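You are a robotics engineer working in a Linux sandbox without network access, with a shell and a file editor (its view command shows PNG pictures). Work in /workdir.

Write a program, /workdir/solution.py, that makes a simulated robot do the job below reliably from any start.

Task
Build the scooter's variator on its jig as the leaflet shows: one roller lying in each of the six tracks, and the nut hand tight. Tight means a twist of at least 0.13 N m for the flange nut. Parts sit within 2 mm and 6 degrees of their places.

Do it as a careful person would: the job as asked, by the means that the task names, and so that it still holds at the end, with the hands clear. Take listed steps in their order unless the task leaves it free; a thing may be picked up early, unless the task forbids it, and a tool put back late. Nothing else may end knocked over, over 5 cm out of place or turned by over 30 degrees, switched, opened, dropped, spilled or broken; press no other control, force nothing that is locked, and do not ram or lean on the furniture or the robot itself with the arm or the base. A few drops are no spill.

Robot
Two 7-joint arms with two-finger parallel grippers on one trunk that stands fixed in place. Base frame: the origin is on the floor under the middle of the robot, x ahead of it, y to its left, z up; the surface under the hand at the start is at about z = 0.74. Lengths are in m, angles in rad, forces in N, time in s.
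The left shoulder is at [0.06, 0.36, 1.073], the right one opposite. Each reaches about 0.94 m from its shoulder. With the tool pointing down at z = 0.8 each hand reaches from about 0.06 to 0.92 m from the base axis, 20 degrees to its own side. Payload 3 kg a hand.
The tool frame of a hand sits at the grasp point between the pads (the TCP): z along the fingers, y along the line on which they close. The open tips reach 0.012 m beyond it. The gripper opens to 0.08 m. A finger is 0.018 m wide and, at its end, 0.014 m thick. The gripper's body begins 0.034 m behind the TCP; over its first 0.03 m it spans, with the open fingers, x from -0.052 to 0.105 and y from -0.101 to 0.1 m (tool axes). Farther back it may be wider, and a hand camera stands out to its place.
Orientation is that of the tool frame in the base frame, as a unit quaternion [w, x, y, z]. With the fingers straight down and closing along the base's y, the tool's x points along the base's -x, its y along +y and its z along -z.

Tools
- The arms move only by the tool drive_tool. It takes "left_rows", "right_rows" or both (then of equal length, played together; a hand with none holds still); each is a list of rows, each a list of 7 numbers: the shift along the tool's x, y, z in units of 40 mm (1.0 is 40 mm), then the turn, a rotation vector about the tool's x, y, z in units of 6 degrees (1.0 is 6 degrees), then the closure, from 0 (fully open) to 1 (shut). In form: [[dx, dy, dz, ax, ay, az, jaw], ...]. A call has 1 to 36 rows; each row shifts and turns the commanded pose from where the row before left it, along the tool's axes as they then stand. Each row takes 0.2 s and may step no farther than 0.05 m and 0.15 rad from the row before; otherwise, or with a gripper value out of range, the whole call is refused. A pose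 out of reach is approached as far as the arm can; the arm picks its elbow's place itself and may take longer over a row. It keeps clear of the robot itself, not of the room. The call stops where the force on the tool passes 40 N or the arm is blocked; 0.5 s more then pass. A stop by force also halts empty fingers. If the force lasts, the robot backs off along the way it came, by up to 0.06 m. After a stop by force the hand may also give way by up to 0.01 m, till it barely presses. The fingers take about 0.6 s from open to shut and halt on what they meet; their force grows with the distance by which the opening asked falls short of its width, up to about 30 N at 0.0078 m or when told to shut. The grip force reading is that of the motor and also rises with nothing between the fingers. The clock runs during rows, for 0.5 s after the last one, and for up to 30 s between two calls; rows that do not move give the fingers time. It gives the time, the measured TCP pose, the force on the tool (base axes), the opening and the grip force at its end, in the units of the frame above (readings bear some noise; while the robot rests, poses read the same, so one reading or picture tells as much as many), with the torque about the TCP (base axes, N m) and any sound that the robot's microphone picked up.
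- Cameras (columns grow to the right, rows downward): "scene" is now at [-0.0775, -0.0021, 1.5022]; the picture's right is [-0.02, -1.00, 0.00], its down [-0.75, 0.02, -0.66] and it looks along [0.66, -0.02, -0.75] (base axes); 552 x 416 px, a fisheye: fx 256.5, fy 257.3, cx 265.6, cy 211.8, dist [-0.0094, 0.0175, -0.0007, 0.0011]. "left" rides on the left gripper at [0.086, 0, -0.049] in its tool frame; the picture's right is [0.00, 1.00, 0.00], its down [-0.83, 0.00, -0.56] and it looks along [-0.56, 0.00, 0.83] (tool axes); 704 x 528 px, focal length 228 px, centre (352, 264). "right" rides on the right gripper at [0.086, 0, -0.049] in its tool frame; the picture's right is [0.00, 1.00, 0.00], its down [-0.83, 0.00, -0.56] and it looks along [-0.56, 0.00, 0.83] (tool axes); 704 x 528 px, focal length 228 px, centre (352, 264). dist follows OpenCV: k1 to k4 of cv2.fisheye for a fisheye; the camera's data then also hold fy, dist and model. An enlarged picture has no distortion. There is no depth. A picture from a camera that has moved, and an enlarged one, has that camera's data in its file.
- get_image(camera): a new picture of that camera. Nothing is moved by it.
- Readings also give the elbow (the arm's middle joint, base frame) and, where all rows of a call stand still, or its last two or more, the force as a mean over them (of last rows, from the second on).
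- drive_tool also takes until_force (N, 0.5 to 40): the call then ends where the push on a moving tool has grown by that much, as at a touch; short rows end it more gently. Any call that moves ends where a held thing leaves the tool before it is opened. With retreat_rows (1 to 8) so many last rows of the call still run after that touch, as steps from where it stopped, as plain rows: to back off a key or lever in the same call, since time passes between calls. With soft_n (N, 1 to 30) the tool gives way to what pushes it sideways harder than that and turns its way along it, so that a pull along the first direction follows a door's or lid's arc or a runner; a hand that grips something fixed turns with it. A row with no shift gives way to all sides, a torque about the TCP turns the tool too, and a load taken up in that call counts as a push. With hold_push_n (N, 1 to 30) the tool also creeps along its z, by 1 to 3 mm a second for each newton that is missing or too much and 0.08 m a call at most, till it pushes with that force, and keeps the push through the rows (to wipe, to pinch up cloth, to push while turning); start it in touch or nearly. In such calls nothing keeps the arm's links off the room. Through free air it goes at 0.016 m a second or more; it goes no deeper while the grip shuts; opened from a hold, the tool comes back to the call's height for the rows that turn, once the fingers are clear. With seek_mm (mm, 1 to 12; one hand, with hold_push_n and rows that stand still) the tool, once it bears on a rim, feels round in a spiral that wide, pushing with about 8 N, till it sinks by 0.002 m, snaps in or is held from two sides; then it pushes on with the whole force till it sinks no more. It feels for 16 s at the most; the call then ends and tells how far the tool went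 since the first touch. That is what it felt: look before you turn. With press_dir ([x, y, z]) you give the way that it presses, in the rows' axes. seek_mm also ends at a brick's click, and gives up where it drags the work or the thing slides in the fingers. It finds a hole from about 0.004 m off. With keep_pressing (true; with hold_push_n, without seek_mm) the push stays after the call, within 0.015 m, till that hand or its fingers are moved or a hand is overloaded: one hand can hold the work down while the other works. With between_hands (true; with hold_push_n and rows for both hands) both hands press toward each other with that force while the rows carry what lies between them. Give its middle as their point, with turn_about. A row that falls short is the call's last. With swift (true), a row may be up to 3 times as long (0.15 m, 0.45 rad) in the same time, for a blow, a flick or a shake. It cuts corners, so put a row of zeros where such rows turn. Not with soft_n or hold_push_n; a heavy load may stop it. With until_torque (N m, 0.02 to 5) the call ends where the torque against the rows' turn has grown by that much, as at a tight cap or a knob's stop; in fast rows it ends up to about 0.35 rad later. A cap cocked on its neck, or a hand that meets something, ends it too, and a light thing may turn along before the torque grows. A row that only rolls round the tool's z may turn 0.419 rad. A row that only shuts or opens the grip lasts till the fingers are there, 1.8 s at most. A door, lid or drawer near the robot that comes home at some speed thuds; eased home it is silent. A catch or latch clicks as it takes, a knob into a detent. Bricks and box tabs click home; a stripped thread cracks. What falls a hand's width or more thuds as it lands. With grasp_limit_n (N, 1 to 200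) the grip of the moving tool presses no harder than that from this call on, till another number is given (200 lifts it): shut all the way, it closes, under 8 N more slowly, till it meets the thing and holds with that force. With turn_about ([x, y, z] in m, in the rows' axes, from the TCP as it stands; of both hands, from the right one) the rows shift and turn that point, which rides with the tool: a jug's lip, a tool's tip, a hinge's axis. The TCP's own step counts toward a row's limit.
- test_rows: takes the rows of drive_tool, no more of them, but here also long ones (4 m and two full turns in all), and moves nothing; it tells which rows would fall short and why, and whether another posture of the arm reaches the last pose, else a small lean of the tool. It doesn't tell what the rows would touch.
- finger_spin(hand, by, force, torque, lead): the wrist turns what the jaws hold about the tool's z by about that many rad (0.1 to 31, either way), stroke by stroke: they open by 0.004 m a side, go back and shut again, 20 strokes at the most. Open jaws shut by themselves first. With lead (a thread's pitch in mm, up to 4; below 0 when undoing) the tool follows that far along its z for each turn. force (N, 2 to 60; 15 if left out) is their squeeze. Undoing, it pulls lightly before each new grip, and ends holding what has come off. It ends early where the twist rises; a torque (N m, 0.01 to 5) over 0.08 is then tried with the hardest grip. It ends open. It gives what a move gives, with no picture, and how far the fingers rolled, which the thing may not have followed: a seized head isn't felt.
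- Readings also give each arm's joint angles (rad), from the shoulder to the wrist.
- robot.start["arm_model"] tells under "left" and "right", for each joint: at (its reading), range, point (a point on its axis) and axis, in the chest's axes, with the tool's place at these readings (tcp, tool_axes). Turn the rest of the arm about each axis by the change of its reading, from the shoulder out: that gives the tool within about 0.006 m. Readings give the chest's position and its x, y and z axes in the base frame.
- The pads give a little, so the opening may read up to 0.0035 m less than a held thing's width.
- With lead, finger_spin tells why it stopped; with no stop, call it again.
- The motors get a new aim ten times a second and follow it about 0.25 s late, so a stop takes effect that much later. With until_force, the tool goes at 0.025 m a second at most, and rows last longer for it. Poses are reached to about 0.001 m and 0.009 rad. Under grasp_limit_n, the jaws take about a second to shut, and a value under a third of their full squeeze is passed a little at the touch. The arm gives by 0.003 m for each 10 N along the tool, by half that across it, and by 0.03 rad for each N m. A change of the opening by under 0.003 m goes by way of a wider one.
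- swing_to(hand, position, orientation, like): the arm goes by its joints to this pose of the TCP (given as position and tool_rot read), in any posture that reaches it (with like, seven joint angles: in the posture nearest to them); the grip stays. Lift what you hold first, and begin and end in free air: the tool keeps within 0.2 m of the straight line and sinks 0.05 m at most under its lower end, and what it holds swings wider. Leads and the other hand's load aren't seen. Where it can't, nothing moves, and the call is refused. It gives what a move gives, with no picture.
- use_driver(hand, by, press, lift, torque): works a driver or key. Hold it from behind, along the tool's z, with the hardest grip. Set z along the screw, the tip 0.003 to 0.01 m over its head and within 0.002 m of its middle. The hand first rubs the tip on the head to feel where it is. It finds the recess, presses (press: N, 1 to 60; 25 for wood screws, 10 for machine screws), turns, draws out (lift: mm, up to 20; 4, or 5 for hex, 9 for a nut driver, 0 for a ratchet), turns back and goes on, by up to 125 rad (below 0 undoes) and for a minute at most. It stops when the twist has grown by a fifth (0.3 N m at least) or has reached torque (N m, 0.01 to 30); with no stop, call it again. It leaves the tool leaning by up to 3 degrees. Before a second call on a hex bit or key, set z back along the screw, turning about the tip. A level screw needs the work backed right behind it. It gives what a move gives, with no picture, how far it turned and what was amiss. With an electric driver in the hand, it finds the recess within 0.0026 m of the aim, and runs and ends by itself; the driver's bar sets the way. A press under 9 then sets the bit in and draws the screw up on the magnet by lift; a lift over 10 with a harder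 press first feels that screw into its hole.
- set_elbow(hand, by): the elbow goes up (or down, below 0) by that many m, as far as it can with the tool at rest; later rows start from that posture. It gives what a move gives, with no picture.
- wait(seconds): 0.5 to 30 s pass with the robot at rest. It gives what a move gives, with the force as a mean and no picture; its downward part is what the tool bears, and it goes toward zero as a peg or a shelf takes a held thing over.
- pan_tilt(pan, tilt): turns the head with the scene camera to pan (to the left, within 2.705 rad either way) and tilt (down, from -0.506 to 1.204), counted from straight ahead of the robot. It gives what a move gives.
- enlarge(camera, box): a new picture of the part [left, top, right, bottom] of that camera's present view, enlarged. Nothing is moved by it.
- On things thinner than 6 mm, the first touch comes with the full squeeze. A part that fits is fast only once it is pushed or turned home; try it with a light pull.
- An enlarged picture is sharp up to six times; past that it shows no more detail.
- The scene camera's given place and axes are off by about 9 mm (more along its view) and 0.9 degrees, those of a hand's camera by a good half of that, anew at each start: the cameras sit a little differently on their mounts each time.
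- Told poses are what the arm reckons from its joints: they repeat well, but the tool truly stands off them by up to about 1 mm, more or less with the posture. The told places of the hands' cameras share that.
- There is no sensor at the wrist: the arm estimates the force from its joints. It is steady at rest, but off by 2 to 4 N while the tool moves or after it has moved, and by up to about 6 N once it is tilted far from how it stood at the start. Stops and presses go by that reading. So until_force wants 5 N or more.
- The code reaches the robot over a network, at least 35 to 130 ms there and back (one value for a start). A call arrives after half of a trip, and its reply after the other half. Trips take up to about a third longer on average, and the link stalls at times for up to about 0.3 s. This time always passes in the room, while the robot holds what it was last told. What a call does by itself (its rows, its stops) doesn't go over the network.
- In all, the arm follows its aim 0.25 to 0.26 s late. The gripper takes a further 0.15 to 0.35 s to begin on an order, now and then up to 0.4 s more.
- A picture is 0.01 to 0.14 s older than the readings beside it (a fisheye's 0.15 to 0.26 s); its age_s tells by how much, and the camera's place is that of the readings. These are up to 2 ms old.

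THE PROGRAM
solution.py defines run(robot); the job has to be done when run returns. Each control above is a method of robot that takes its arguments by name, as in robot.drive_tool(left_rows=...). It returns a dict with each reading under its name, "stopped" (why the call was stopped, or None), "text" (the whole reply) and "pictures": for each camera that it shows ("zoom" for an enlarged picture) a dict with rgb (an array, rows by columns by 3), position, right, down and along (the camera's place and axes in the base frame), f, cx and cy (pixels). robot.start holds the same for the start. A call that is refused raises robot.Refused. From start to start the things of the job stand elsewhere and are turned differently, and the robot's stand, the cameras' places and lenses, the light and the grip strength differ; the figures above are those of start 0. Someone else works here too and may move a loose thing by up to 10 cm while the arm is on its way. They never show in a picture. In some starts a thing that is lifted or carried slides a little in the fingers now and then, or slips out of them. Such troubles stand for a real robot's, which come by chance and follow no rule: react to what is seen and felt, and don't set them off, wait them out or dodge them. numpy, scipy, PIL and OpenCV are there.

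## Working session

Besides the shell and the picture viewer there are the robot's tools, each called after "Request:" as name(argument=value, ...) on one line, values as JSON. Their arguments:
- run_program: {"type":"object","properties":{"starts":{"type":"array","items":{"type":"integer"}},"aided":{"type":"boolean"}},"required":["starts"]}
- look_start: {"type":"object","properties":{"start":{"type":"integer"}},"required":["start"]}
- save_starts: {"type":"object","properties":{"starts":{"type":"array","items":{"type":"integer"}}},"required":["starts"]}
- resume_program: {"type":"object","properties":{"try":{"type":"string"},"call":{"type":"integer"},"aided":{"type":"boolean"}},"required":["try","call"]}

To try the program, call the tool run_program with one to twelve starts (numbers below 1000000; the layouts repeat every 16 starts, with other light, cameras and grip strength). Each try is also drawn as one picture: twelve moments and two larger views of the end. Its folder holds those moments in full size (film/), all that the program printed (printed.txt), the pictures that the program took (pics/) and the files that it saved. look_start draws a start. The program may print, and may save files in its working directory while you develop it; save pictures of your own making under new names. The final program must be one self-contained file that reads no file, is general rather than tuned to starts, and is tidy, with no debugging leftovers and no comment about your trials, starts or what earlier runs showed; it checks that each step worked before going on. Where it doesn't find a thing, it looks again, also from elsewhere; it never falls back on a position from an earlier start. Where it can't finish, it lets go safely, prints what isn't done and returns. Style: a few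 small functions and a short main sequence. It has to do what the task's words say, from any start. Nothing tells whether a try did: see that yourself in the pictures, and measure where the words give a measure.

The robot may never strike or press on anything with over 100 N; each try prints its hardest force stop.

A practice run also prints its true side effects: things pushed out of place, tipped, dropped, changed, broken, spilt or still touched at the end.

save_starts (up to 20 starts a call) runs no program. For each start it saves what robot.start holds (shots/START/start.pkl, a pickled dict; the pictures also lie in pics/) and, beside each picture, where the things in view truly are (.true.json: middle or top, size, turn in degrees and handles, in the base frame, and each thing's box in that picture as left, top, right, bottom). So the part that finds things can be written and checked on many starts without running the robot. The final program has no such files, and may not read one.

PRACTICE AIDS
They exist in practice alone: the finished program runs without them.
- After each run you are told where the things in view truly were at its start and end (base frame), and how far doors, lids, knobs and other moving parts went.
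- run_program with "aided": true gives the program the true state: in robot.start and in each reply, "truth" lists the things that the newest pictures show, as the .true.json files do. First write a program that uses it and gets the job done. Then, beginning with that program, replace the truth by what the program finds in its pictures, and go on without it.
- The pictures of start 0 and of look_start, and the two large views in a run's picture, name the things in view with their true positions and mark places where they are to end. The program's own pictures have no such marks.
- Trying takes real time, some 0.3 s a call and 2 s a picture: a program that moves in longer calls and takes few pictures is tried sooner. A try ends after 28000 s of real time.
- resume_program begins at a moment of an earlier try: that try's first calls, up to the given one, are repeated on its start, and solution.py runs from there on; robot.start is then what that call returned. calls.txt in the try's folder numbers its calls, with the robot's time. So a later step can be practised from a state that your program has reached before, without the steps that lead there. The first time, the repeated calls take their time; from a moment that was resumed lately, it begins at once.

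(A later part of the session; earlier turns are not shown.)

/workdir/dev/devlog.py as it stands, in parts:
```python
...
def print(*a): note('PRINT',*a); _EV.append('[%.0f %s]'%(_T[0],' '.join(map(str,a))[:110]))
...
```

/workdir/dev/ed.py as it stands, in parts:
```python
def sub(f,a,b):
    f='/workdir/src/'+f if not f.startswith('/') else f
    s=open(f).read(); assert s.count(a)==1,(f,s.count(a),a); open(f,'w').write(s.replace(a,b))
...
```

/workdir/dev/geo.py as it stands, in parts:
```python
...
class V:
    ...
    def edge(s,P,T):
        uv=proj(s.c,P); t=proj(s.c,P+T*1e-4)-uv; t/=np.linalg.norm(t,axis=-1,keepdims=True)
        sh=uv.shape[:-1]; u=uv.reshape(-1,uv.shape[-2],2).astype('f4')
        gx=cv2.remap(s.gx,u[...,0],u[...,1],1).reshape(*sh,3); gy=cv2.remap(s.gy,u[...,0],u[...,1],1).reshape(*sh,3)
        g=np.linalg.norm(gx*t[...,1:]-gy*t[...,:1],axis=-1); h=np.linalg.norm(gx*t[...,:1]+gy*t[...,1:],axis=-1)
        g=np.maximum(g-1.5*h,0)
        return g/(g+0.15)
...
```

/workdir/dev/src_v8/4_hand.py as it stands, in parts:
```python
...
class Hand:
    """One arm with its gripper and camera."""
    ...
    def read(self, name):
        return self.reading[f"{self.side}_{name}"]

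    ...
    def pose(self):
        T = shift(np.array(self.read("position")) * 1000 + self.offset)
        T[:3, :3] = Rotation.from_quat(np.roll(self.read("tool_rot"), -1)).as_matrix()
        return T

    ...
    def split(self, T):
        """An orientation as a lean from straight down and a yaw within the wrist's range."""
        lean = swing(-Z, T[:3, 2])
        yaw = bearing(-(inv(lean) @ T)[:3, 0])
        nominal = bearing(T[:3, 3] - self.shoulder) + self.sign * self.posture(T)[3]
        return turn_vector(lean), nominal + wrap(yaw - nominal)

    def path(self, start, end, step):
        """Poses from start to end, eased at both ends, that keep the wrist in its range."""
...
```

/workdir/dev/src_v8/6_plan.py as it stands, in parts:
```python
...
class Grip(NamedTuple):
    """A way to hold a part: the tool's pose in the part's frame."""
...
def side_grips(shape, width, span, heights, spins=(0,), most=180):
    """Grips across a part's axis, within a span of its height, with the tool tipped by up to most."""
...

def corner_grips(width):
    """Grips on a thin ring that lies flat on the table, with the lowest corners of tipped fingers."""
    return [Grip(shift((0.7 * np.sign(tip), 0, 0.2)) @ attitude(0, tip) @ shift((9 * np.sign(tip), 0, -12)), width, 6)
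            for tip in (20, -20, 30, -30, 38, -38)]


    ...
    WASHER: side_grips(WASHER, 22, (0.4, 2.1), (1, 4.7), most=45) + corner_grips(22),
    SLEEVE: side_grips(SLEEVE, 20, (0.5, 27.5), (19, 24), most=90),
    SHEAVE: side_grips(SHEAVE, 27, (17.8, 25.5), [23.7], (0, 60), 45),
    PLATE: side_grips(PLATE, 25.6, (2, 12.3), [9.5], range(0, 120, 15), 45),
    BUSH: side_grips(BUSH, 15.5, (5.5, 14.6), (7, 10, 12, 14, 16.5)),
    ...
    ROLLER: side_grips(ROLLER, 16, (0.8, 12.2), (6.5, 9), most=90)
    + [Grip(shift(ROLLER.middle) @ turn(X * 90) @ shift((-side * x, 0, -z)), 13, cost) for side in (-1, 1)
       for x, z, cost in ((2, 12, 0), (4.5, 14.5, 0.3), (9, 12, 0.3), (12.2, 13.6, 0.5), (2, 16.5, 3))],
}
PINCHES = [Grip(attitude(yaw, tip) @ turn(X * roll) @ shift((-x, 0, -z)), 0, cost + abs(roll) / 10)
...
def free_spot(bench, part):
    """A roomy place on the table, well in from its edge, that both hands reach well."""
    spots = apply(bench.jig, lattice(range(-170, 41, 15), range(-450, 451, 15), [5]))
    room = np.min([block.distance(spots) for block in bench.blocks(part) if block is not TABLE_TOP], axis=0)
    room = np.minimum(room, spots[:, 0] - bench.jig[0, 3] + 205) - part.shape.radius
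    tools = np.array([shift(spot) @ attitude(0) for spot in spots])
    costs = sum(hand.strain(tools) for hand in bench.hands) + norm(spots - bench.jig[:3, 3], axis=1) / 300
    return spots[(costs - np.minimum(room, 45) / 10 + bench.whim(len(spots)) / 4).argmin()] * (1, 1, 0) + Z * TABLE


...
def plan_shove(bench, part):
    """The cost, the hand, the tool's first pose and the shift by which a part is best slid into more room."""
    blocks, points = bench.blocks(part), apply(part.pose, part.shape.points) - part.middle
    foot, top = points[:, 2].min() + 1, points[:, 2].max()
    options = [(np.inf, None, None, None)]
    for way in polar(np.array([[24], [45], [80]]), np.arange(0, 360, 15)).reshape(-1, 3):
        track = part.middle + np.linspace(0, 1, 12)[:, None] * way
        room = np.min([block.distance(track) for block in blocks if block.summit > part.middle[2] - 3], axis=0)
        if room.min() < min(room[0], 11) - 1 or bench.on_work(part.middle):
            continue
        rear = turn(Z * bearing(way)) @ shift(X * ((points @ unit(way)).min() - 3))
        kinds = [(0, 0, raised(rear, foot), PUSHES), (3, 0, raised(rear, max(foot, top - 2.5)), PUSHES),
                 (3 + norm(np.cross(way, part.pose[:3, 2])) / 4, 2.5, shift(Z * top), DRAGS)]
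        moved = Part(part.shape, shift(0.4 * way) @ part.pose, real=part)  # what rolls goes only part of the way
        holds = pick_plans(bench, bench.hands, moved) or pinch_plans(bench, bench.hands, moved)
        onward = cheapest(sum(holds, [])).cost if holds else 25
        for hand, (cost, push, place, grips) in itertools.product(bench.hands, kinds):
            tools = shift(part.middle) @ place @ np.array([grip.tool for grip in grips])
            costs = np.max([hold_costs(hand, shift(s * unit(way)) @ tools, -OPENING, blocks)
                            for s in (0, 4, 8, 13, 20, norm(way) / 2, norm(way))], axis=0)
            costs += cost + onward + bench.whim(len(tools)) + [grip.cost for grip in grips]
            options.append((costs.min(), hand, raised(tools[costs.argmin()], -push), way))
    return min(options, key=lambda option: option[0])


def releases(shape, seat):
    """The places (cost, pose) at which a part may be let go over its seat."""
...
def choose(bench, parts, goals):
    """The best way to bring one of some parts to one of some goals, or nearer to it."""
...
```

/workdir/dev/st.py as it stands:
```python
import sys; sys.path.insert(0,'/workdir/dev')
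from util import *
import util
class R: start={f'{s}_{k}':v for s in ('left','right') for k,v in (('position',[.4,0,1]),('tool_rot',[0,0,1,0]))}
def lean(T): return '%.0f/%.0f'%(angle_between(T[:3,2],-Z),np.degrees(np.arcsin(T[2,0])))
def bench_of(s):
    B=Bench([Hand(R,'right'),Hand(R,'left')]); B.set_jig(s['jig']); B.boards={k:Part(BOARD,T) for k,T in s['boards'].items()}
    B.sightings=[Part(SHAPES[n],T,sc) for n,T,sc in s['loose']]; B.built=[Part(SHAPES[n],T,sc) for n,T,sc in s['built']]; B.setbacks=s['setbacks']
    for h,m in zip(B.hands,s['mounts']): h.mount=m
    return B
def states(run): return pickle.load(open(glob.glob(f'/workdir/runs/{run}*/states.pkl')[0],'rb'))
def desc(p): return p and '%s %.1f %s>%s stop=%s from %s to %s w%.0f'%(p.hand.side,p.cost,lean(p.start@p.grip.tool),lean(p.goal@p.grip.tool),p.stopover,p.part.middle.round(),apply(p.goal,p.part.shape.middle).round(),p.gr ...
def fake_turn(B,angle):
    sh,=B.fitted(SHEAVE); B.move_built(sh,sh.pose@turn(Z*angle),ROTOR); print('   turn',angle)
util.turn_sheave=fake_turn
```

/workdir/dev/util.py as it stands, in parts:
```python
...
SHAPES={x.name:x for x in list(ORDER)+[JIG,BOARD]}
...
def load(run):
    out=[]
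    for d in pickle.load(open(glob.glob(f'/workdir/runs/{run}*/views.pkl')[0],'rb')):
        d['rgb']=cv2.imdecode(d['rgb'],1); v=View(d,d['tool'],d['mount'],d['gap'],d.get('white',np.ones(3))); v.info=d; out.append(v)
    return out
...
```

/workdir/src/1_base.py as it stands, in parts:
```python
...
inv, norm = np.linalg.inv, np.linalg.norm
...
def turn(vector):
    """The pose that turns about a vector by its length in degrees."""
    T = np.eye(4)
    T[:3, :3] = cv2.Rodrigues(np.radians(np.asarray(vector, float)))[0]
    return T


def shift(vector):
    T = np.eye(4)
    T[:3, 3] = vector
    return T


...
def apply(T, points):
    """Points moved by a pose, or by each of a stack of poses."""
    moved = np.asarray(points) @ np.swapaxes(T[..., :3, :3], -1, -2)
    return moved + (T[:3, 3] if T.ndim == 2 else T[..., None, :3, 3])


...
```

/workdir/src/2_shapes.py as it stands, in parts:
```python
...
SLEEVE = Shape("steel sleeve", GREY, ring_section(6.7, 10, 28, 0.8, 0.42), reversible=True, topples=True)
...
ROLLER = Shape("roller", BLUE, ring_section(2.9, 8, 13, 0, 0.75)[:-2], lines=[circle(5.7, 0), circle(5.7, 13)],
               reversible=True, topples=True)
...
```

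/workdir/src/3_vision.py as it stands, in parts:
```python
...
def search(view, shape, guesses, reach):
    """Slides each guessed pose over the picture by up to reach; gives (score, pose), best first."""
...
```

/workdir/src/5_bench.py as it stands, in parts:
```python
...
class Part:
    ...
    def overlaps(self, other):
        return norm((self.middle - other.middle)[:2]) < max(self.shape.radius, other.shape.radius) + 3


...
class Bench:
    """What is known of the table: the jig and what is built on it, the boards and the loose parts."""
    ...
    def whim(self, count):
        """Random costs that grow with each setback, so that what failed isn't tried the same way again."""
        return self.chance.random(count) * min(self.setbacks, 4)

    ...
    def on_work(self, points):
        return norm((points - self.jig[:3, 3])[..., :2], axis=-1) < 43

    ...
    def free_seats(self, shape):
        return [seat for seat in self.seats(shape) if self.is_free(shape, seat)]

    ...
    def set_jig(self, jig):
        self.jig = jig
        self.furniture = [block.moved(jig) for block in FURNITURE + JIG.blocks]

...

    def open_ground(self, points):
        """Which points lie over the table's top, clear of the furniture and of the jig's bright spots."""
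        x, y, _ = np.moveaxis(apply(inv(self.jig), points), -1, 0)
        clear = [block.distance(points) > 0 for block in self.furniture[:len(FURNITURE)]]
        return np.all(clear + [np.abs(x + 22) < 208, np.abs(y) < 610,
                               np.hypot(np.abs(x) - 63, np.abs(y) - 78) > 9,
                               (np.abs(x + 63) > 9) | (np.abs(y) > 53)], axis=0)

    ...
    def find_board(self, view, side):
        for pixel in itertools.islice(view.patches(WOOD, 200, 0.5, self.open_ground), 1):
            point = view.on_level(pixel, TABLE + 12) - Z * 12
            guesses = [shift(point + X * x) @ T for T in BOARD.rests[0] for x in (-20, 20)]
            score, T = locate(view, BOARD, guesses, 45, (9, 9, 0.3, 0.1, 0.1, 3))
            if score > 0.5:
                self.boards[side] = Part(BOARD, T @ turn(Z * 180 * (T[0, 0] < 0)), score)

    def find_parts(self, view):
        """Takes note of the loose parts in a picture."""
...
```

View /tmp/m.png

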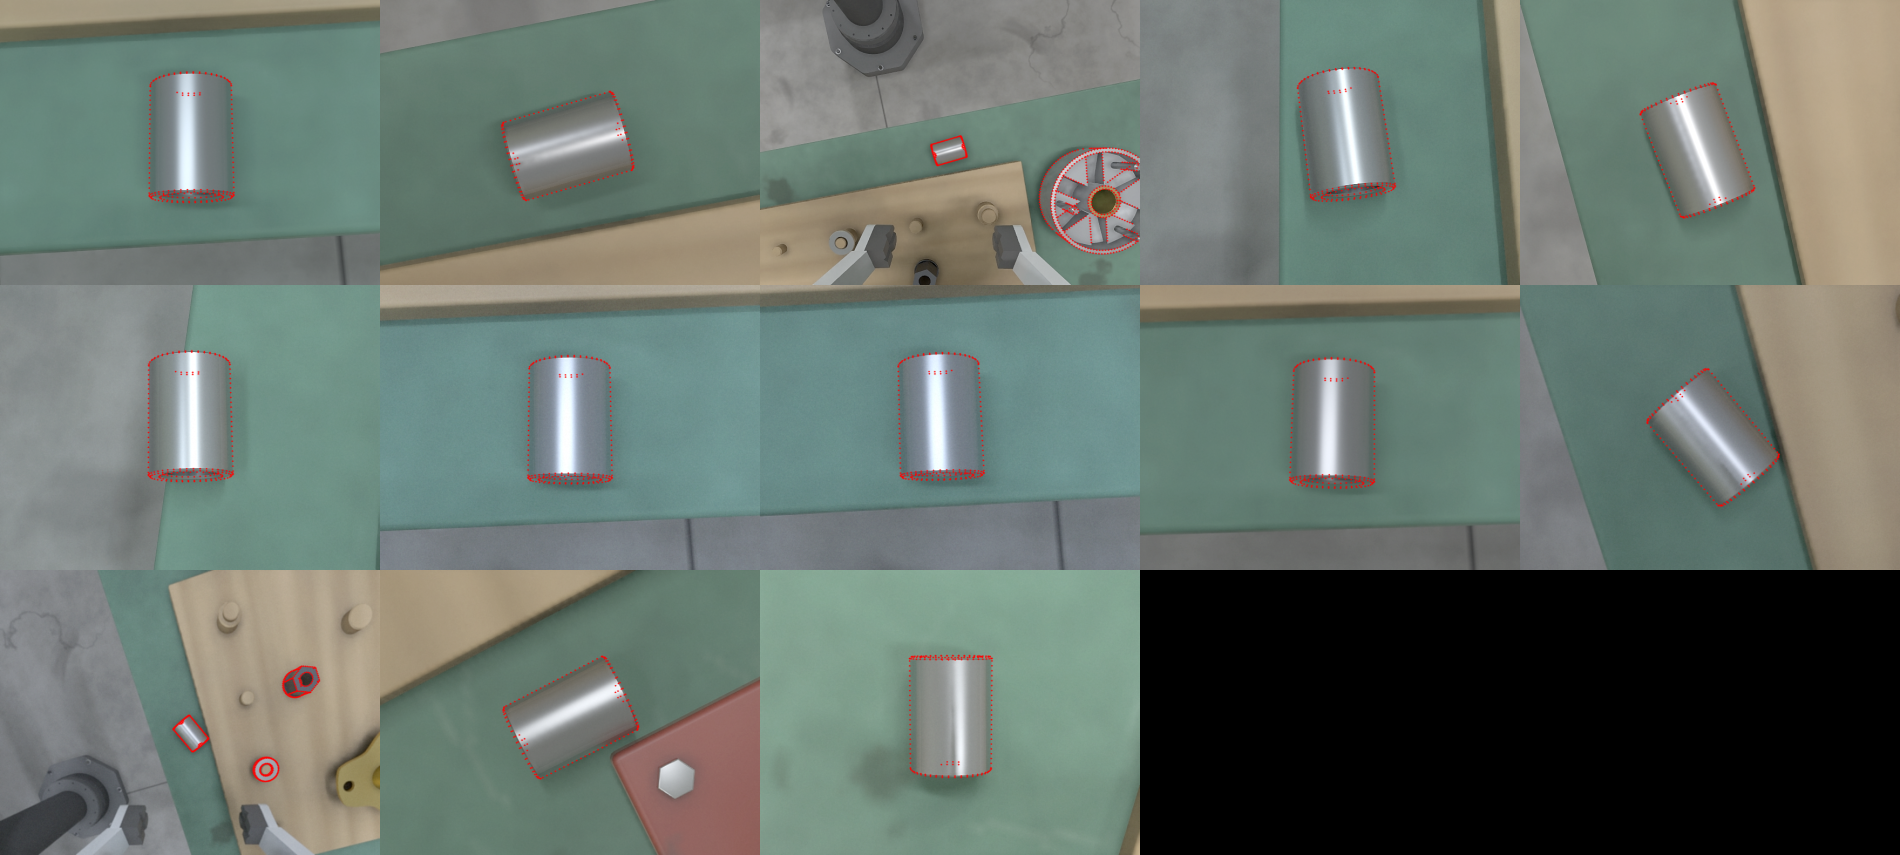

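```bash
cd /workdir && export OMP_NUM_THREADS=1 && cat > /tmp/sv.py <<'EOF'
import sys,re,copy; sys.path.insert(0,'/workdir/dev')
from util import *
from st import *
for d in sorted(glob.glob('/workdir/runs/04[125]_*')):
    run=d.split('/')[-1]; V=load(run); L=open(d+'/log.txt').read()
    m=re.search(r'mount .* jig \[(.*?)\] .* yaw (\S+)',L); p=np.array(m[1].split(),float); p[2]=740
    B=Bench([Hand(R,'right'),Hand(R,'left')]); B.set_jig(shift(p)@turn(Z*float(m[2])))
    for v in V:
        if v.info['by']=='inspect': break
        if v.info['by']!='scan': continue
        if abs(v.info['point'][0]-p[0]+75)<15 and abs(abs(v.info['point'][1]-p[1])-275)<10: B.find_board(v,1 if v.info['side']=='left' else -1)
        else: B.find_parts(v)
    print(run,len(B.loose),[(round(float(q.score),2),'L' if abs(q.pose[2,2])<.5 else 'U',*q.middle[:2].round().astype(int).tolist(),[ (o.shape.name[-4:],round(float(o.score),2)) for o in B.loose if o.overlaps(q) and o.shape is not SLEEVE]) for q in sorted(B.sightings,key=lambda q:-q.score) if q.shape is SLEEVE][:4],flush=True)
EOF
time python3 /tmp/sv.py
```

```text
041_start128 15 [(0.76, 'U', 658, 434, [])]
041_start129 15 [(0.61, 'U', 733, 404, []), (0.45, 'L', 710, 331, [('eave', 0.84)])]
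041_start130 15 [(0.6, 'U', 597, 409, [])]
041_start131 15 [(0.74, 'U', 750, 434, []), (0.43, 'U', 598, 92, [(' nut', 0.67)])]
041_start132 15 [(0.67, 'U', 618, 254, []), (0.43, 'U', 608, -15, [(' nut', 0.67)])]
041_start133 15 [(0.69, 'U', 664, 109, []), (0.65, 'U', 664, 110, []), (0.64, 'U', 664, 109, [])]
041_start134 15 [(0.68, 'U', 679, 351, []), (0.66, 'U', 679, 351, [])]
041_start135 15 [(0.64, 'U', 508, 24, []), (0.54, 'U', 508, 24, []), (0.43, 'L', 611, 381, [('eave', 0.81)]), (0.43, 'L', 611, 381, [('eave', 0.81)])]
041_start136 15 [(0.6, 'U', 510, -64, []), (0.59, 'U', 510, -65, [])]
041_start137 15 [(0.65, 'U', 811, 291, []), (0.63, 'U', 810, 291, []), (0.59, 'U', 811, 292, []), (0.58, 'U', 810, 292, [])]
041_start138 15 [(0.68, 'U', 656, -39, []), (0.6, 'U', 656, -39, [])]
041_start139 15 [(0.71, 'U', 608, 346, [])]
042_start140 15 [(0.72, 'U', 782, 269, [])]
042_start141 15 [(0.72, 'L', 660, 146, [])]
042_start142 15 [(0.67, 'U', 520, -10, []), (0.65, 'U', 520, -11, []), (0.45, 'L', 661, 181, [('eave', 0.83)])]
042_start143 15 [(0.61, 'U', 557, 416, []), (0.59, 'U', 558, 416, []), (0.44, 'L', 710, 331, [('eave', 0.85)]), (0.44, 'L', 710, 331, [('eave', 0.85)])]
042_start145 15 [(0.62, 'U', 733, 404, [])]
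042_start148 15 [(0.69, 'U', 618, 254, [])]
042_start149 15 [(0.58, 'U', 664, 109, []), (0.56, 'U', 664, 109, []), (0.55, 'U', 664, 110, [])]
042_start154 15 [(0.71, 'U', 655, -39, [])]
042_start156 15 [(0.61, 'U', 782, 269, []), (0.61, 'U', 782, 269, [])]
042_start157 15 [(0.72, 'L', 660, 146, [])]
042_start158 15 [(0.68, 'U', 519, -10, []), (0.58, 'U', 520, -11, []), (0.44, 'U', 575, 84, [('sher', 0.81)])]
042_start159 15 [(0.59, 'U', 557, 417, []), (0.57, 'U', 557, 417, [])]
045_start172 15 [(0.69, 'U', 782, 269, []), (0.68, 'U', 781, 270, [])]
045_start173 15 [(0.59, 'L', 659, 147, []), (0.49, 'L', 660, 149, []), (0.47, 'L', 660, 146, []), (0.47, 'L', 660, 146, [])]
045_start174 15 [(0.65, 'U', 518, -11, []), (0.59, 'U', 518, -11, [])]
045_start175 15 [(0.6, 'U', 557, 415, []), (0.59, 'U', 557, 416, [])]
045_start177 15 [(0.59, 'U', 732, 404, [])]
045_start178 15 [(0.63, 'U', 597, 410, []), (0.62, 'U', 597, 410, [])]
045_start179 15 [(0.78, 'U', 751, 433, []), (0.45, 'U', 600, 91, [(' nut', 0.68)]), (0.44, 'L', 761, 331, [('eave', 0.86)])]
045_start180 15 [(0.67, 'U', 618, 254, [])]
045_start181 15 [(0.73, 'U', 665, 108, []), (0.63, 'U', 664, 109, [])]
045_start182 15 [(0.68, 'U', 679, 351, []), (0.63, 'U', 679, 351, [])]
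045_start185 15 [(0.72, 'U', 812, 292, [])]
045_start186 15 [(0.64, 'U', 656, -40, []), (0.63, 'U', 657, -40, [])]
real	3m53.688s
user	3m50.874s
sys	0m2.514s
```

```bash
cd /workdir && export OMP_NUM_THREADS=1 && cat > /tmp/e.py <<'EOF'
import sys; sys.path.insert(0,'/workdir/dev')
from ed import *
sub('6_plan.py','''def corner_grips(width):''','''def end_grips(shape, reaches):
    """Grips on a part's two ends; reaches: how far to the side and along the fingers its axis is, and the cost."""
    return [Grip(shift(shape.middle) @ turn(X * 90) @ shift((-side * x, 0, -z)), shape.height, cost)
            for side in (-1, 1) for x, z, cost in reaches]


def corner_grips(width):''')
sub('6_plan.py','''    SLEEVE: side_grips(SLEEVE, 20, (0.5, 27.5), (19, 24), most=90),
''','''    SLEEVE: side_grips(SLEEVE, 20, (0.5, 27.5), (19, 24), most=90)
    + end_grips(SLEEVE, ((1, 8, 0), (5, 8, 0.5), (8, 8, 1), (1, 15.5, 3))),
''')
sub('6_plan.py','''    + [Grip(shift(ROLLER.middle) @ turn(X * 90) @ shift((-side * x, 0, -z)), 13, cost) for side in (-1, 1)
       for x, z, cost in ((2, 12, 0), (4.5, 14.5, 0.3), (9, 12, 0.3), (12.2, 13.6, 0.5), (2, 16.5, 3))],
''','''    + end_grips(ROLLER, ((2, 12, 0), (4.5, 14.5, 0.3), (9, 12, 0.3), (12.2, 13.6, 0.5), (2, 16.5, 3))),
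''')
sub('5_bench.py','''    def open_ground(self, points):''','''    def from_edge(self, points):
        """How far points lie in from the table's near edge."""
        return apply(inv(self.jig), points)[..., 0] + 230

    def open_ground(self, points):''')
sub('6_plan.py','''    room = np.minimum(room, spots[:, 0] - bench.jig[0, 3] + 205) - part.shape.radius''','''    room = np.minimum(room, bench.from_edge(spots) - 25) - part.shape.radius''')
sub('6_plan.py','''        if room.min() < min(room[0], 11) - 1 or bench.on_work(part.middle):
''','''        risky = bench.from_edge(part.middle + 2 * way) < min(bench.from_edge(part.middle) - 3, 60)  # it may roll on
        if room.min() < min(room[0], 11) - 1 or risky or bench.on_work(part.middle):
''')
EOF
python3 /tmp/e.py && cat > /tmp/sh.py <<'EOF'
import sys,re,copy; sys.path.insert(0,'/workdir/dev')
from util import *
from st import *
for run in ['045_start173','045_start174','045_start177','045_start178','045_start181','045_start186']:
    L=open(f'/workdir/runs/{run}/log.txt').read().split('\n'); S=states(run)
    for i,l in enumerate(L):
        if 'SHOVE' in l:
            k=int(L[i-2].split()[-1]); B=bench_of(S[k]); shape=SHAPES[S[k]['shape']]
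            p=np.array(re.search(r'\[(.*?)\]',L[i-3])[1].split(),float)
            part=min((q for q in B.loose if q.shape is shape),key=lambda q:norm(q.middle-p))
            goals=[place for seat in B.free_seats(shape) for place in releases(shape, seat)]
            t=time.time(); plan=choose(B,[part],goals)
            print(run,shape.name,part.middle,'edge %.0f'%B.from_edge(part.middle),'was',l[14:],'\n    now',desc(plan),'%.1fs'%(time.time()-t), plan and apply(inv(plan.grip.tool),shape.middle))
            c,h,tool,way=plan_shove(B,part); print('    shove',c,h and h.side,way)
EOF
python3 /tmp/sh.py
```

```text
045_start173 steel sleeve [673.89 183.74 749.74] edge 39 was HOVE 9.44 3.94 [-69.28 -40.     0.  ] lean 0 tip -0 
    now left 20.8 4/-0>0/-0 stop=True from [674. 184. 750.] to [725. -35. 750.] w28 1.4s [8. 0. 8.]
    shove 5.521739704665591 left [ -0. -80.   0.]
045_start174 roller [ 526.51 -523.    746.92] edge 39 was HOVE 15.12 2.81 [ -6.21 -23.18   0.  ] lean 10 tip 10 
    now None 0.5s None
    shove 2.8169197432874964 right [ -0. -80.   0.]
045_start177 roller [ 579.15 -273.74  746.89] edge 44 was HOVE 9.96 7.68 [ 0. 80.  0.] lean 30 tip 30 
    now None 0.5s None
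    shove 7.681102770556612 right [ 0. 80.  0.]
045_start178 steel sleeve [685.65  42.59 749.37] edge 151 was HOVE 8.33 3.88 [-69.28 -40.     0.  ] lean 10 tip 10 
    now left 16.7 3/-0>0/-0 stop=True from [686.  43. 749.] to [625. -90. 750.] w28 1.9s [-1.  0.  8.]
    shove 3.915462866312504 left [-43.47 -11.65   0.  ]
045_start181 roller [ 750.15 -216.6   748.36] edge 265 was HOVE 10.26 10.38 [69.28 40.    0.  ] lean 45 tip 45 
    now None 0.2s None
    shove 10.378065452427006 right [69.28 40.    0.  ]
045_start186 roller [ 860.42 -311.79  748.09] edge 276 was HOVE 5.37 10.38 [11.65 43.47  0.  ] lean 30 tip 30 
    now None 0.1s None
    shove 10.377753173876403 right [11.65 43.47  0.  ]
```

```bash
cd /workdir && export OMP_NUM_THREADS=1 && python3 - <<'EOF'
import sys; sys.path.insert(0,'/workdir/dev')
from ed import *
sub('6_plan.py','''            costs += cost + onward + bench.whim(len(tools)) + [grip.cost for grip in grips]''','''            costs += cost + onward + norm(way) / 400 + bench.whim(len(tools)) + [grip.cost for grip in grips]''')
EOF
python3 /tmp/sh.py | grep shove; grep -H "PRINT" runs/04[125]_*/log.txt | sed 's/runs\///; s/\/log.txt//; s/PRINT Setback: //' | cut -c1-130
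```

```text
    shove 5.721739704665591 left [ -0. -80.   0.]
    shove 2.909671981361046 right [ -0. -24.   0.]
    shove 7.881102770556613 right [ 0. 80.  0.]
    shove 4.027962866312504 left [-43.47 -11.65   0.  ]
    shove 10.578065452427005 right [69.28 40.    0.  ]
    shove 10.490253173876402 right [11.65 43.47  0.  ]
041_start129: 529.0 c236  the roller has slipped out of the fingers.
041_start129: 827.9 c370  the guide bush does not sit in its place.
041_start130: 104.5 c66   the dark shim has slipped out of the fingers.
041_start130: 210.5 c117  the sliding sheave has slipped out of the fingers.
041_start130: 540.2 c299  the roller does not go into its track.
041_start130: 811.9 c431  the flange nut has slipped out of the fingers.
041_start130: 848.2 c447  something is in the way of the fingers at the flange nut.
041_start130: 913.4 c476  the flange nut has slipped out of the fingers.
041_start131: 369.5 c182  something is in the way of the fingers at the sheave.
041_start131: 854.3 c390  something is in the way of the fingers at the sheave.
041_start132: 334.7 c173  the fingers missed the roller.
041_start132: 708.5 c337  the guide bush has shifted in the fingers.
041_start132: 767.7 c359  the guide bush has shifted in the fingers.
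041_start132: 814.2 c377  the guide bush has shifted in the fingers.
041_start134: 134.3 c78   the fingers missed the steel sleeve.
041_start134: 452.9 c230  the roller has shifted in the fingers.
041_start134: 496.2 c248  the roller has shifted in the fingers.
041_start134: 834.6 c420  the flange nut has slipped out of the fingers.
041_start134: 965.5 c512  no flange nut is to be seen.
041_start134:1097.7 c604  no flange nut is to be seen.
041_start134:1230.6 c697  no flange nut is to be seen.
041_start134:1365.2 c790  no flange nut is to be seen.
041_start134:1498.0 c882  no flange nut is to be seen.
041_start134:1631.2 c975  no flange nut is to be seen.
041_start134:1763.0 c1067 no flange nut is to be seen.
041_start134:1763.0 c1067 PRINT Not done: the nut is not tight; parts not built in: flange nut (1).
041_start135: 106.5 c66   the dark shim has slipped out of the fingers.
041_start136: 648.1 c332  the flange nut has slipped out of the fingers.
041_start136: 669.3 c345  the flange nut has slipped out of the fingers.
042_start140: 584.8 c277  the roller has shifted in the fingers.
042_start140: 588.9 c278  the roller has slipped out of the fingers.
042_start141: 228.9 c108  something is in the way of the fingers at the steel sleeve.
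042_start141: 361.5 c157  the sliding sheave has slipped out of the fingers.
042_start142: 169.2 c95   the sliding sheave has slipped out of the fingers.
042_start143: 181.6 c103  the sliding sheave has slipped out of the fingers.
042_start154: 305.0 c153  the roller has slipped out of the fingers.
042_start154: 909.2 c429  the flange nut has slipped out of the fingers.
042_start156: 730.4 c372  the bright washer has slipped out of the fingers.
042_start156: 768.3 c389  the fingers missed the bright washer.
042_start157: 170.2 c91   the steel sleeve has slipped out of the fingers.
042_start157: 252.9 c126  the sliding sheave has slipped out of the fingers.
045_start172: 236.7 c123  something is in the way of the fingers at the sliding sheave.
045_start173: 139.2 c78   the dark shim has slipped out of the fingers.
045_start173: 215.8 c109  the fingers missed the steel sleeve.
045_start173: 352.4 c192  no steel sleeve is to be seen.
045_start173: 441.9 c262  no steel sleeve is to be seen.
045_start173: 543.4 c336  no steel sleeve is to be seen.
045_start173: 632.7 c406  no steel sleeve is to be seen.
045_start173: 734.7 c480  no steel sleeve is to be seen.
045_start173: 822.6 c550  no steel sleeve is to be seen.
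045_start173: 924.6 c624  no steel sleeve is to be seen.
045_start173: 924.6 c624  PRINT Not done: the nut is not tight; parts not built in: steel sleeve (1), sliding sheave (1), roller (
045_start174: 620.8 c318  the bright washer does not sit in its place.
045_start174: 654.5 c337  the bright washer does not sit in its place.
045_start175: 181.3 c103  the sliding sheave has slipped out of the fingers.
045_start175: 393.9 c196  the roller has slipped out of the fingers.
045_start175: 730.6 c367  no roller is to be seen.
045_start175: 890.9 c465  no roller is to be seen.
045_start175:1039.5 c559  no roller is to be seen.
045_start175:1226.8 c667  no roller is to be seen.
045_start175:1376.9 c762  no roller is to be seen.
045_start175:1541.6 c860  no roller is to be seen.
045_start175:1735.2 c967  no roller is to be seen.
045_start175:1891.0 c1065 no roller is to be seen.
045_start175:1891.0 c1065 PRINT Not done: the nut is not tight; parts not built in: roller (1), ramp plate (1), guide bush (3), br
045_start178: 142.0 c80   the steel sleeve has slipped out of the fingers.
045_start178: 251.0 c122  the sliding sheave has slipped out of the fingers.
045_start180: 131.4 c79   the steel sleeve has slipped out of the fingers.
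045_start180: 430.8 c225  the roller has slipped out of the fingers.
045_start180: 755.3 c368  the fingers missed the guide bush.
045_start180: 796.8 c383  the fingers missed the guide bush.
045_start180: 953.5 c451  the guide bush does not go down.
045_start181: 631.3 c320  the flange nut has slipped out of the fingers.
045_start185: 298.3 c177  the roller does not go into its track.
045_start185: 460.9 c272  the roller does not go into its track.
```

```bash
cd /workdir && echo == 174; awk '$1+0>=595 && $1+0<=700' runs/045_start174/log.txt | grep -v -E "travel<(view|scan|insp)|retire" | sed -E 's/ Mz .* m-?[0-9]+ / /' | cut -c1-190
```

```text
== 174
 597.2 c304    look 87 right view_work [ 714.32 -160.04  812.  ] 52
 597.2 c304    fit refit 87 ramp plate 0.65 [ 714.81 -160.05  817.32] ax[0. 0. 1.] yaw 61.9
 597.2 c304    fit refit 87 sliding sheave 0.83 [ 715.48 -160.34  790.18] ax[-0.  0.  1.] yaw 61.5
 597.2 c304    fit check_seat 87 guide bush 0.74 [ 731.15 -188.19  816.47] ax[-0.    0.01  1.  ] yaw 61.4
 597.2 c304  CHECK guide bush True missing 0 [([-32.4, -1.6, 84.2], 1.0), ([15.4, 27.7, 83.6], 1.0), ([16.8, -28.1, 84.0], 1.0)] strays []
 597.2 c304  STATE 17
 597.2 c304  CHOOSE cpu 0.18 ('right', np.float64(2.0), array([579.6 ,  85.3 , 763.22]), False)
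 601.5 c306    look 88 right inspect [579.6   85.3  763.22] 36.00
 601.5 c306  inspect bright washer 0.71 [580.45  85.1  762.39] ax[-0.01 -0.    1.  ] yaw -4.6 moved [ 0.84 -0.2   0.42]
 601.5 c306  PICK bright washer right cost 2.14 w 22 lean 0 tip -0 -> lean 0 tip -0 goal [ 714.32 -160.04  835.  ] ax[0. 0. 1.] yaw 62.6 held [2.   0.   7.25] gz 96.2
 603.9 c307      r travel<pick<pick 7 [582.1  85.3 805.8] err [-0.25 -0.16 -0.15] 0.1 gap 28.8 F [ 0.3 -1.3  0.5]  
 605.9 c308      r feel<pick<pick 7 [582.9  84.7 770.7] err [ 0.55 -0.75 -0.25] 0.1 gap 28.8 F [ 1.  -2.4  1. ]  
 607.2 c309      r set_gap<pick<pick 1 [582.9  84.8 770.5] err [ 0.55 -0.65 -0.45] 0.1 gap 20.7 F [ 0.8 -1.7  1.1]  
 608.6 c310      r move<pick<pick 4 [582.8  85.2 790.7] err [ 0.45 -0.26 -0.25] 0.1 gap 20.7 F [ 0.5 -1.1 -0.6]  
 612.0 c311      r travel<carry<slide_on_shaft 14 [ 715.  -158.4  857.4] err [-0.44 -0.51  0.3 ] 0.3 gap 20.7 F [ 0.5 -1.2  0.2]  
 612.0 c312    look 89 right regard [ 713.91 -160.54  850.55] 20.30
 612.0 c312    fit regard 89 bright washer 0.68 [ 714.01 -161.34  850.07] ax[-0.04  0.02  1.  ] yaw 62.3
 612.0 c312    fit regard 89 bright washer 0.68 [ 713.93 -161.48  850.18] ax[-0.04  0.03  1.  ] yaw 62.2
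 612.0 c312    fit regard 89 bright washer 0.67 [ 714.13 -161.13  849.9 ] ax[-0.04  0.02  1.  ] yaw 62.3
 612.0 c312    fit regard 89 bright washer 0.66 [ 714.19 -161.02  849.81] ax[-0.04  0.02  1.  ] yaw 62.3
 612.0 c312    held True [ 3.23 -0.4   5.92] change [ 0.81 -0.4  -0.88] [2.24 0.42 0.22]
 613.3 c313      r move<lower<slide_on_shaft 2 [ 716.  -156.7  857.7] err [0.36 0.42 0.41] 0.2 gap 20.7 F [ 0.4 -1.7  0.5]  
 614.7 c314      r feel<lower<slide_on_shaft 4 [ 715.4 -157.2  842. ] err [-0.24 -0.08 -0.25] 0.2 gap 20.7 F [ 1.  -0.6  1.8]  
 614.7 c314  LOWERED [0. 0. 0.]
 616.1 c315      r set_gap<let_go<slide_on_shaft 1 [ 715.3 -157.2  842. ] err [-0.34 -0.08 -0.25] 0.2 gap 27.5 F [-0.2 -1.6  1.3]  
 617.5 c316      r let_go<slide_on_shaft<build_in 4 [ 715.8 -156.7  887.6] err [0.16 0.42 0.35] 0.2 gap 27.5 F [ 0.6 -3.2  0.3]  
 620.8 c318    look 90 right view_work [ 714.32 -160.04  812.  ] 52
 620.8 c318    fit refit 90 ramp plate 0.60 [ 714.86 -159.87  817.33] ax[0. 0. 1.] yaw 61.8
 620.8 c318    fit check_seat 90 bright washer 0.69 [ 713.15 -160.44  831.43] ax[0.01 0.01 1.  ] yaw 64.9
 620.8 c318    fit find_stray 90 bright washer 0.56 [ 716.25 -157.94  824.38] ax[-0.13 -0.36  0.92] yaw -97.9
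 620.8 c318    fit find_stray 90 bright washer 0.24 [ 682.08 -157.83  821.48] ax[-0.04 -0.09 -1.  ] yaw 137.4
 620.8 c318    fit find_stray 90 bright washer 0.31 [ 690.93 -200.85  830.37] ax[0.16 0.99 0.  ] yaw 4.0
 620.8 c318    fit find_stray 90 bright washer 0.26 [ 691.33 -129.53  830.39] ax[ 0.22 -0.97 -0.04] yaw 134.6
 620.8 c318    fit find_stray 90 bright washer 0.40 [ 739.96 -182.24  828.72] ax[ 0.69 -0.25  0.68] yaw -20.7
 620.8 c318    fit find_stray 90 bright washer 0.25 [ 732.76 -133.06  824.17] ax[-0.45  0.3   0.84] yaw 143.4
 620.8 c318    fit find_stray 90 bright washer 0.25 [ 739.62 -161.51  828.86] ax[0.88 0.1  0.47] yaw 15.2
 620.8 c318  CHECK bright washer False missing 1 [] strays [('bright washer', [713.2, -160.4, 832.7])]
 620.8 c318  PRINT Setback: the bright washer does not sit in its place.
 625.6 c319      r set_gap<let_go<clear_hands 1 [ 716.2 -164.2  887.6] err [ 0.  -0.2 -0.1] 0.1 gap 51.7 F [ 0.5 -1.6  0.7]  
 627.0 c320      r let_go<clear_hands<recover 4 [ 715.8 -164.2  932.2] err [-0.4 -0.2 -0.5] 0.1 gap 51.7 F [ 1.4 -2.1  0.4]  
 629.3 c322    look 91 right scan [ 574.37 -165.4   740.  ] 125
 629.3 c323    look 92 right scan [ 724.36 -163.9   740.  ] 125
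 629.3 c323  scan -3.96 cpu 0.46 []
 632.2 c325    look 93 right view_work [ 714.32 -160.04  812.  ] 52
 632.2 c325    fit refit 93 ramp plate 0.59 [ 714.91 -159.94  817.28] ax[0. 0. 1.] yaw 61.9
 632.2 c325    fit check_seat 93 bright washer 0.68 [ 713.18 -160.51  831.34] ax[0.02 0.01 1.  ] yaw 64.8
 632.2 c325    fit find_stray 93 bright washer 0.56 [ 716.67 -158.05  824.25] ax[-0.21 -0.34  0.92] yaw -121.4
 632.2 c325    fit find_stray 93 bright washer 0.23 [ 680.7  -160.66  823.8 ] ax[-0.11  0.46  0.88] yaw 120.9
 632.2 c325    fit find_stray 93 bright washer 0.32 [ 690.41 -198.26  830.44] ax[-0.17 -0.99 -0.01] yaw 36.9
 632.2 c325    fit find_stray 93 bright washer 0.27 [ 691.92 -132.11  830.11] ax[-0.22  0.97  0.04] yaw 121.6
 632.2 c325    fit find_stray 93 bright washer 0.39 [ 739.77 -181.16  828.81] ax[ 0.71 -0.23  0.67] yaw -20.4
 632.2 c325    fit find_stray 93 bright washer 0.25 [ 732.59 -133.35  823.94] ax[-0.4   0.32  0.86] yaw 138.1
 632.2 c325    fit find_stray 93 bright washer 0.24 [ 739.64 -160.79  828.55] ax[0.88 0.08 0.48] yaw -8.9
 632.2 c325  CHECK bright washer False missing 1 [] strays [('bright washer', [713.2, -160.5, 832.6])]
 632.2 c325  STATE 18
 632.2 c325  CHOOSE cpu 0.07 ('right', np.float64(4.7), array([ 713.2 , -160.5 ,  832.59]), False)
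 632.2 c325  inspect bright washer 1.00 [ 713.18 -160.51  831.34] ax[0.02 0.01 1.  ] yaw 64.8 moved [0. 0. 0.]
 632.2 c325  PICK bright washer right cost 5.08 w 22 lean 1 tip 1 -> lean 0 tip -0 goal [ 714.32 -160.04  835.  ] ax[0. 0. 1.] yaw 32.6 held [ 4.5   0.   10.95] gz 96.2
 639.5 c326      r travel<pick<pick 12 [ 715.8 -156.6  878.9] err [ 0.17 -0.12  0.39] 0.2 gap 28.6 F [ 1.5 -0.9  1.2]  
 641.8 c327      r feel<pick<pick 8 [ 715.6 -155.3  841.4] err [ 0.31  1.02 -0.11] 0.2 gap 28.6 F [ 0.7 -1.6  0.5]  
 643.0 c328      r set_gap<pick<pick 1 [ 715.7 -155.7  841.9] err [0.41 0.62 0.39] 0.3 gap 20.0 F [ 1.5 -2.5  2.7]  
 644.5 c329      r move<pick<pick 4 [ 715.6 -155.8  861.6] err [0.11 0.61 0.09] 0.2 gap 20.0 F [ 1.5 -1.4  0.4]  
 646.9 c330      r travel<carry<slide_on_shaft 9 [ 718.5 -156.9  859.8] err [-0.25  0.31  0.16] 0.2 gap 20.0 F [ 1.9 -1.1 -0.1]  
 646.9 c331    look 94 right regard [ 714.05 -159.72  850.41] 20.30
 646.9 c331    fit regard 94 bright washer 0.78 [ 714.92 -159.66  848.41] ax[-0.02  0.01  1.  ] yaw 32.6
 646.9 c331    fit regard 94 bright washer 0.77 [ 714.73 -159.76  848.58] ax[-0.01  0.01  1.  ] yaw 32.6
 646.9 c331    fit regard 94 bright washer 0.77 [ 715.2  -159.51  848.19] ax[-0.02  0.    1.  ] yaw 32.7
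 646.9 c331    fit regard 94 bright washer 0.78 [ 714.92 -159.66  848.41] ax[-0.02  0.01  1.  ] yaw 32.6
 646.9 c331    held True [ 4.49 -0.38 10.1 ] change [-0.76 -0.38  0.75] [ 0.84 -0.68  0.09]
 648.1 c332      r move<lower<slide_on_shaft 2 [ 718.7 -157.9  859.8] err [ 0.62 -0.55  0.05] 0.2 gap 20.0 F [ 1.4 -1.2  0.1]  
 649.6 c333      r feel<lower<slide_on_shaft 4 [ 717.8 -157.7  846.6] err [-0.28 -0.35  0.25] 0.1 gap 20.0 F [ 0.9 -2.8  2. ]  
 649.6 c333  LOWERED [0. 0. 0.]
 651.0 c334      r set_gap<let_go<slide_on_shaft 1 [ 718.1 -156.6  846.6] err [0.02 0.75 0.25] 0.2 gap 27.1 F [ 0.9 -2.   0.4]  
 652.4 c335      r let_go<slide_on_shaft<build_in 4 [ 718.2 -157.2  891.7] err [0.12 0.15 0.35] 0.1 gap 27.1 F [ 1.9 -1.6 -0.1]  
 654.5 c337    look 95 right view_work [ 714.32 -160.04  812.  ] 52
 654.5 c337    fit refit 95 ramp plate 0.62 [ 714.3  -159.81  817.38] ax[0. 0. 1.] yaw 63.0
 654.5 c337    fit check_seat 95 bright washer 0.73 [ 713.57 -159.5   831.25] ax[0.01 0.01 1.  ] yaw 63.8
 654.5 c337    fit find_stray 95 bright washer 0.23 [ 680.08 -160.64  824.18] ax[-0.13  0.42  0.9 ] yaw 117.4
 654.5 c337    fit find_stray 95 bright washer 0.65 [ 717.28 -157.06  824.07] ax[-0.33 -0.2   0.92] yaw -142.5
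 654.5 c337    fit find_stray 95 bright washer 0.39 [ 690.82 -200.93  829.91] ax[ 0.17  0.99 -0.01] yaw -45.0
 654.5 c337    fit find_stray 95 bright washer 0.28 [ 690.08 -129.83  830.66] ax[ 0.24 -0.97 -0.04] yaw 130.6
 654.5 c337    fit find_stray 95 bright washer 0.32 [ 739.68 -180.78  828.43] ax[ 0.69 -0.27  0.68] yaw -20.2
 654.5 c337    fit find_stray 95 bright washer 0.28 [ 718.06 -144.35  829.94] ax[ 0.39 -0.92 -0.03] yaw 119.9
 654.5 c337    fit find_stray 95 bright washer 0.24 [ 738.98 -160.69  828.84] ax[0.87 0.12 0.48] yaw 14.6
 654.5 c337  CHECK bright washer False missing 1 [] strays [('bright washer', [713.6, -159.5, 832.5])]
 654.5 c337  PRINT Setback: the bright washer does not sit in its place.
 659.5 c338      r set_gap<let_go<clear_hands 1 [ 715.7 -164.7  887.2] err [0.  0.2 0.1] 0.0 gap 52.1 F [ 1.2 -0.8  1. ]  
 661.0 c339      r let_go<clear_hands<recover 4 [ 715.3 -164.3  931.8] err [-0.4  0.6 -0.3] 0.0 gap 52.1 F [ 0.9 -0.8  0.4]  
 663.2 c341    look 96 right scan [ 574.38 -166.3   740.  ] 125
 663.2 c342    look 97 right scan [ 724.37 -164.8   740.  ] 125
 663.2 c342  scan -4.86 cpu 0.44 []
 677.2 c346    look 98 left view_work [ 714.32 -160.04  812.  ] 52
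 677.2 c346    fit refit 98 ramp plate 0.56 [ 713.61 -159.23  817.2 ] ax[ 0. -0.  1.] yaw 62.4
 677.2 c346    fit check_seat 98 bright washer 0.65 [ 713.99 -158.86  829.63] ax[-0.  0.  1.] yaw 63.6
 677.2 c346  CHECK bright washer True missing 0 [([-0.3, 1.2, 90.9], 1.0)] strays []
 677.2 c346  STATE 19
 677.2 c346  CHOOSE cpu 0.10 ('right', np.float64(2.9), array([766.63, -26.58, 746.99]), False)
 689.1 c350    look 99 right inspect [766.63 -26.58 746.99] 36.50
 689.1 c350  inspect flange nut 0.83 [767.19 -26.12 739.75] ax[-0.  0.  1.] yaw 18.2 moved [ 0.55  0.48 -0.24]
 689.1 c350  PICK flange nut right cost 2.99 w 19 lean 0 tip -0 -> lean 0 tip -0 goal [ 714.32 -160.04  838.  ] ax[0. 0. 1.] yaw 32.6 held [-2.   0.  12.5] gz 105.0
 690.9 c351      r travel<pick<pick 4 [765.9 -27.5 794.3] err [ 0.68 -0.87  0.01] 0.2 gap 26.0 F [ 1.  -1.4  2.4]  
 693.1 c352      r feel<pick<pick 8 [766. -27. 759.] err [ 0.75 -0.29 -0.29] 0.2 gap 26.0 F [ 1.3 -1.4  0.2]  
 694.7 c353      r set_gap<pick<pick 1 [766.1 -27.1 759.1] err [ 0.85 -0.39 -0.19] 0.2 gap 18.3 F [ 1.3 -1.6  0.5]  
 696.2 c354      r move<pick<pick 4 [766.  -26.9 779.1] err [ 0.76 -0.24 -0.19] 0.2 gap 18.3 F [ 1.7 -1.1 -0.2]  
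 699.0 c355      r travel<carry<slide_on_shaft 11 [ 713.1 -160.3  869.3] err [-0.11  0.45  0.95] 0.4 gap 18.3 F [ 1.7 -1.8 -0.4]  
 699.0 c356    look 100 right regard [ 714.18 -159.68  856.94] 20.95
 699.0 c356    fit regard 100 flange nut 0.76 [ 714.67 -159.88  849.89] ax[0.01 0.01 1.  ] yaw 32.8
 699.0 c356    fit regard 100 flange nut 0.77 [ 714.57 -159.93  849.98] ax[0.01 0.01 1.  ] yaw 32.8
 699.0 c356    fit regard 100 flange nut 0.77 [ 714.71 -159.88  849.86] ax[0.01 0.02 1.  ] yaw 32.7
 699.0 c356    fit regard 100 flange nut 0.76 [ 714.65 -159.9   849.92] ax[0.01 0.01 1.  ] yaw 32.8
 699.0 c356    held True [-1.75 -0.38 12.39] change [-0.43 -0.38  0.08] [ 0.28  0.43 -0.15]
```

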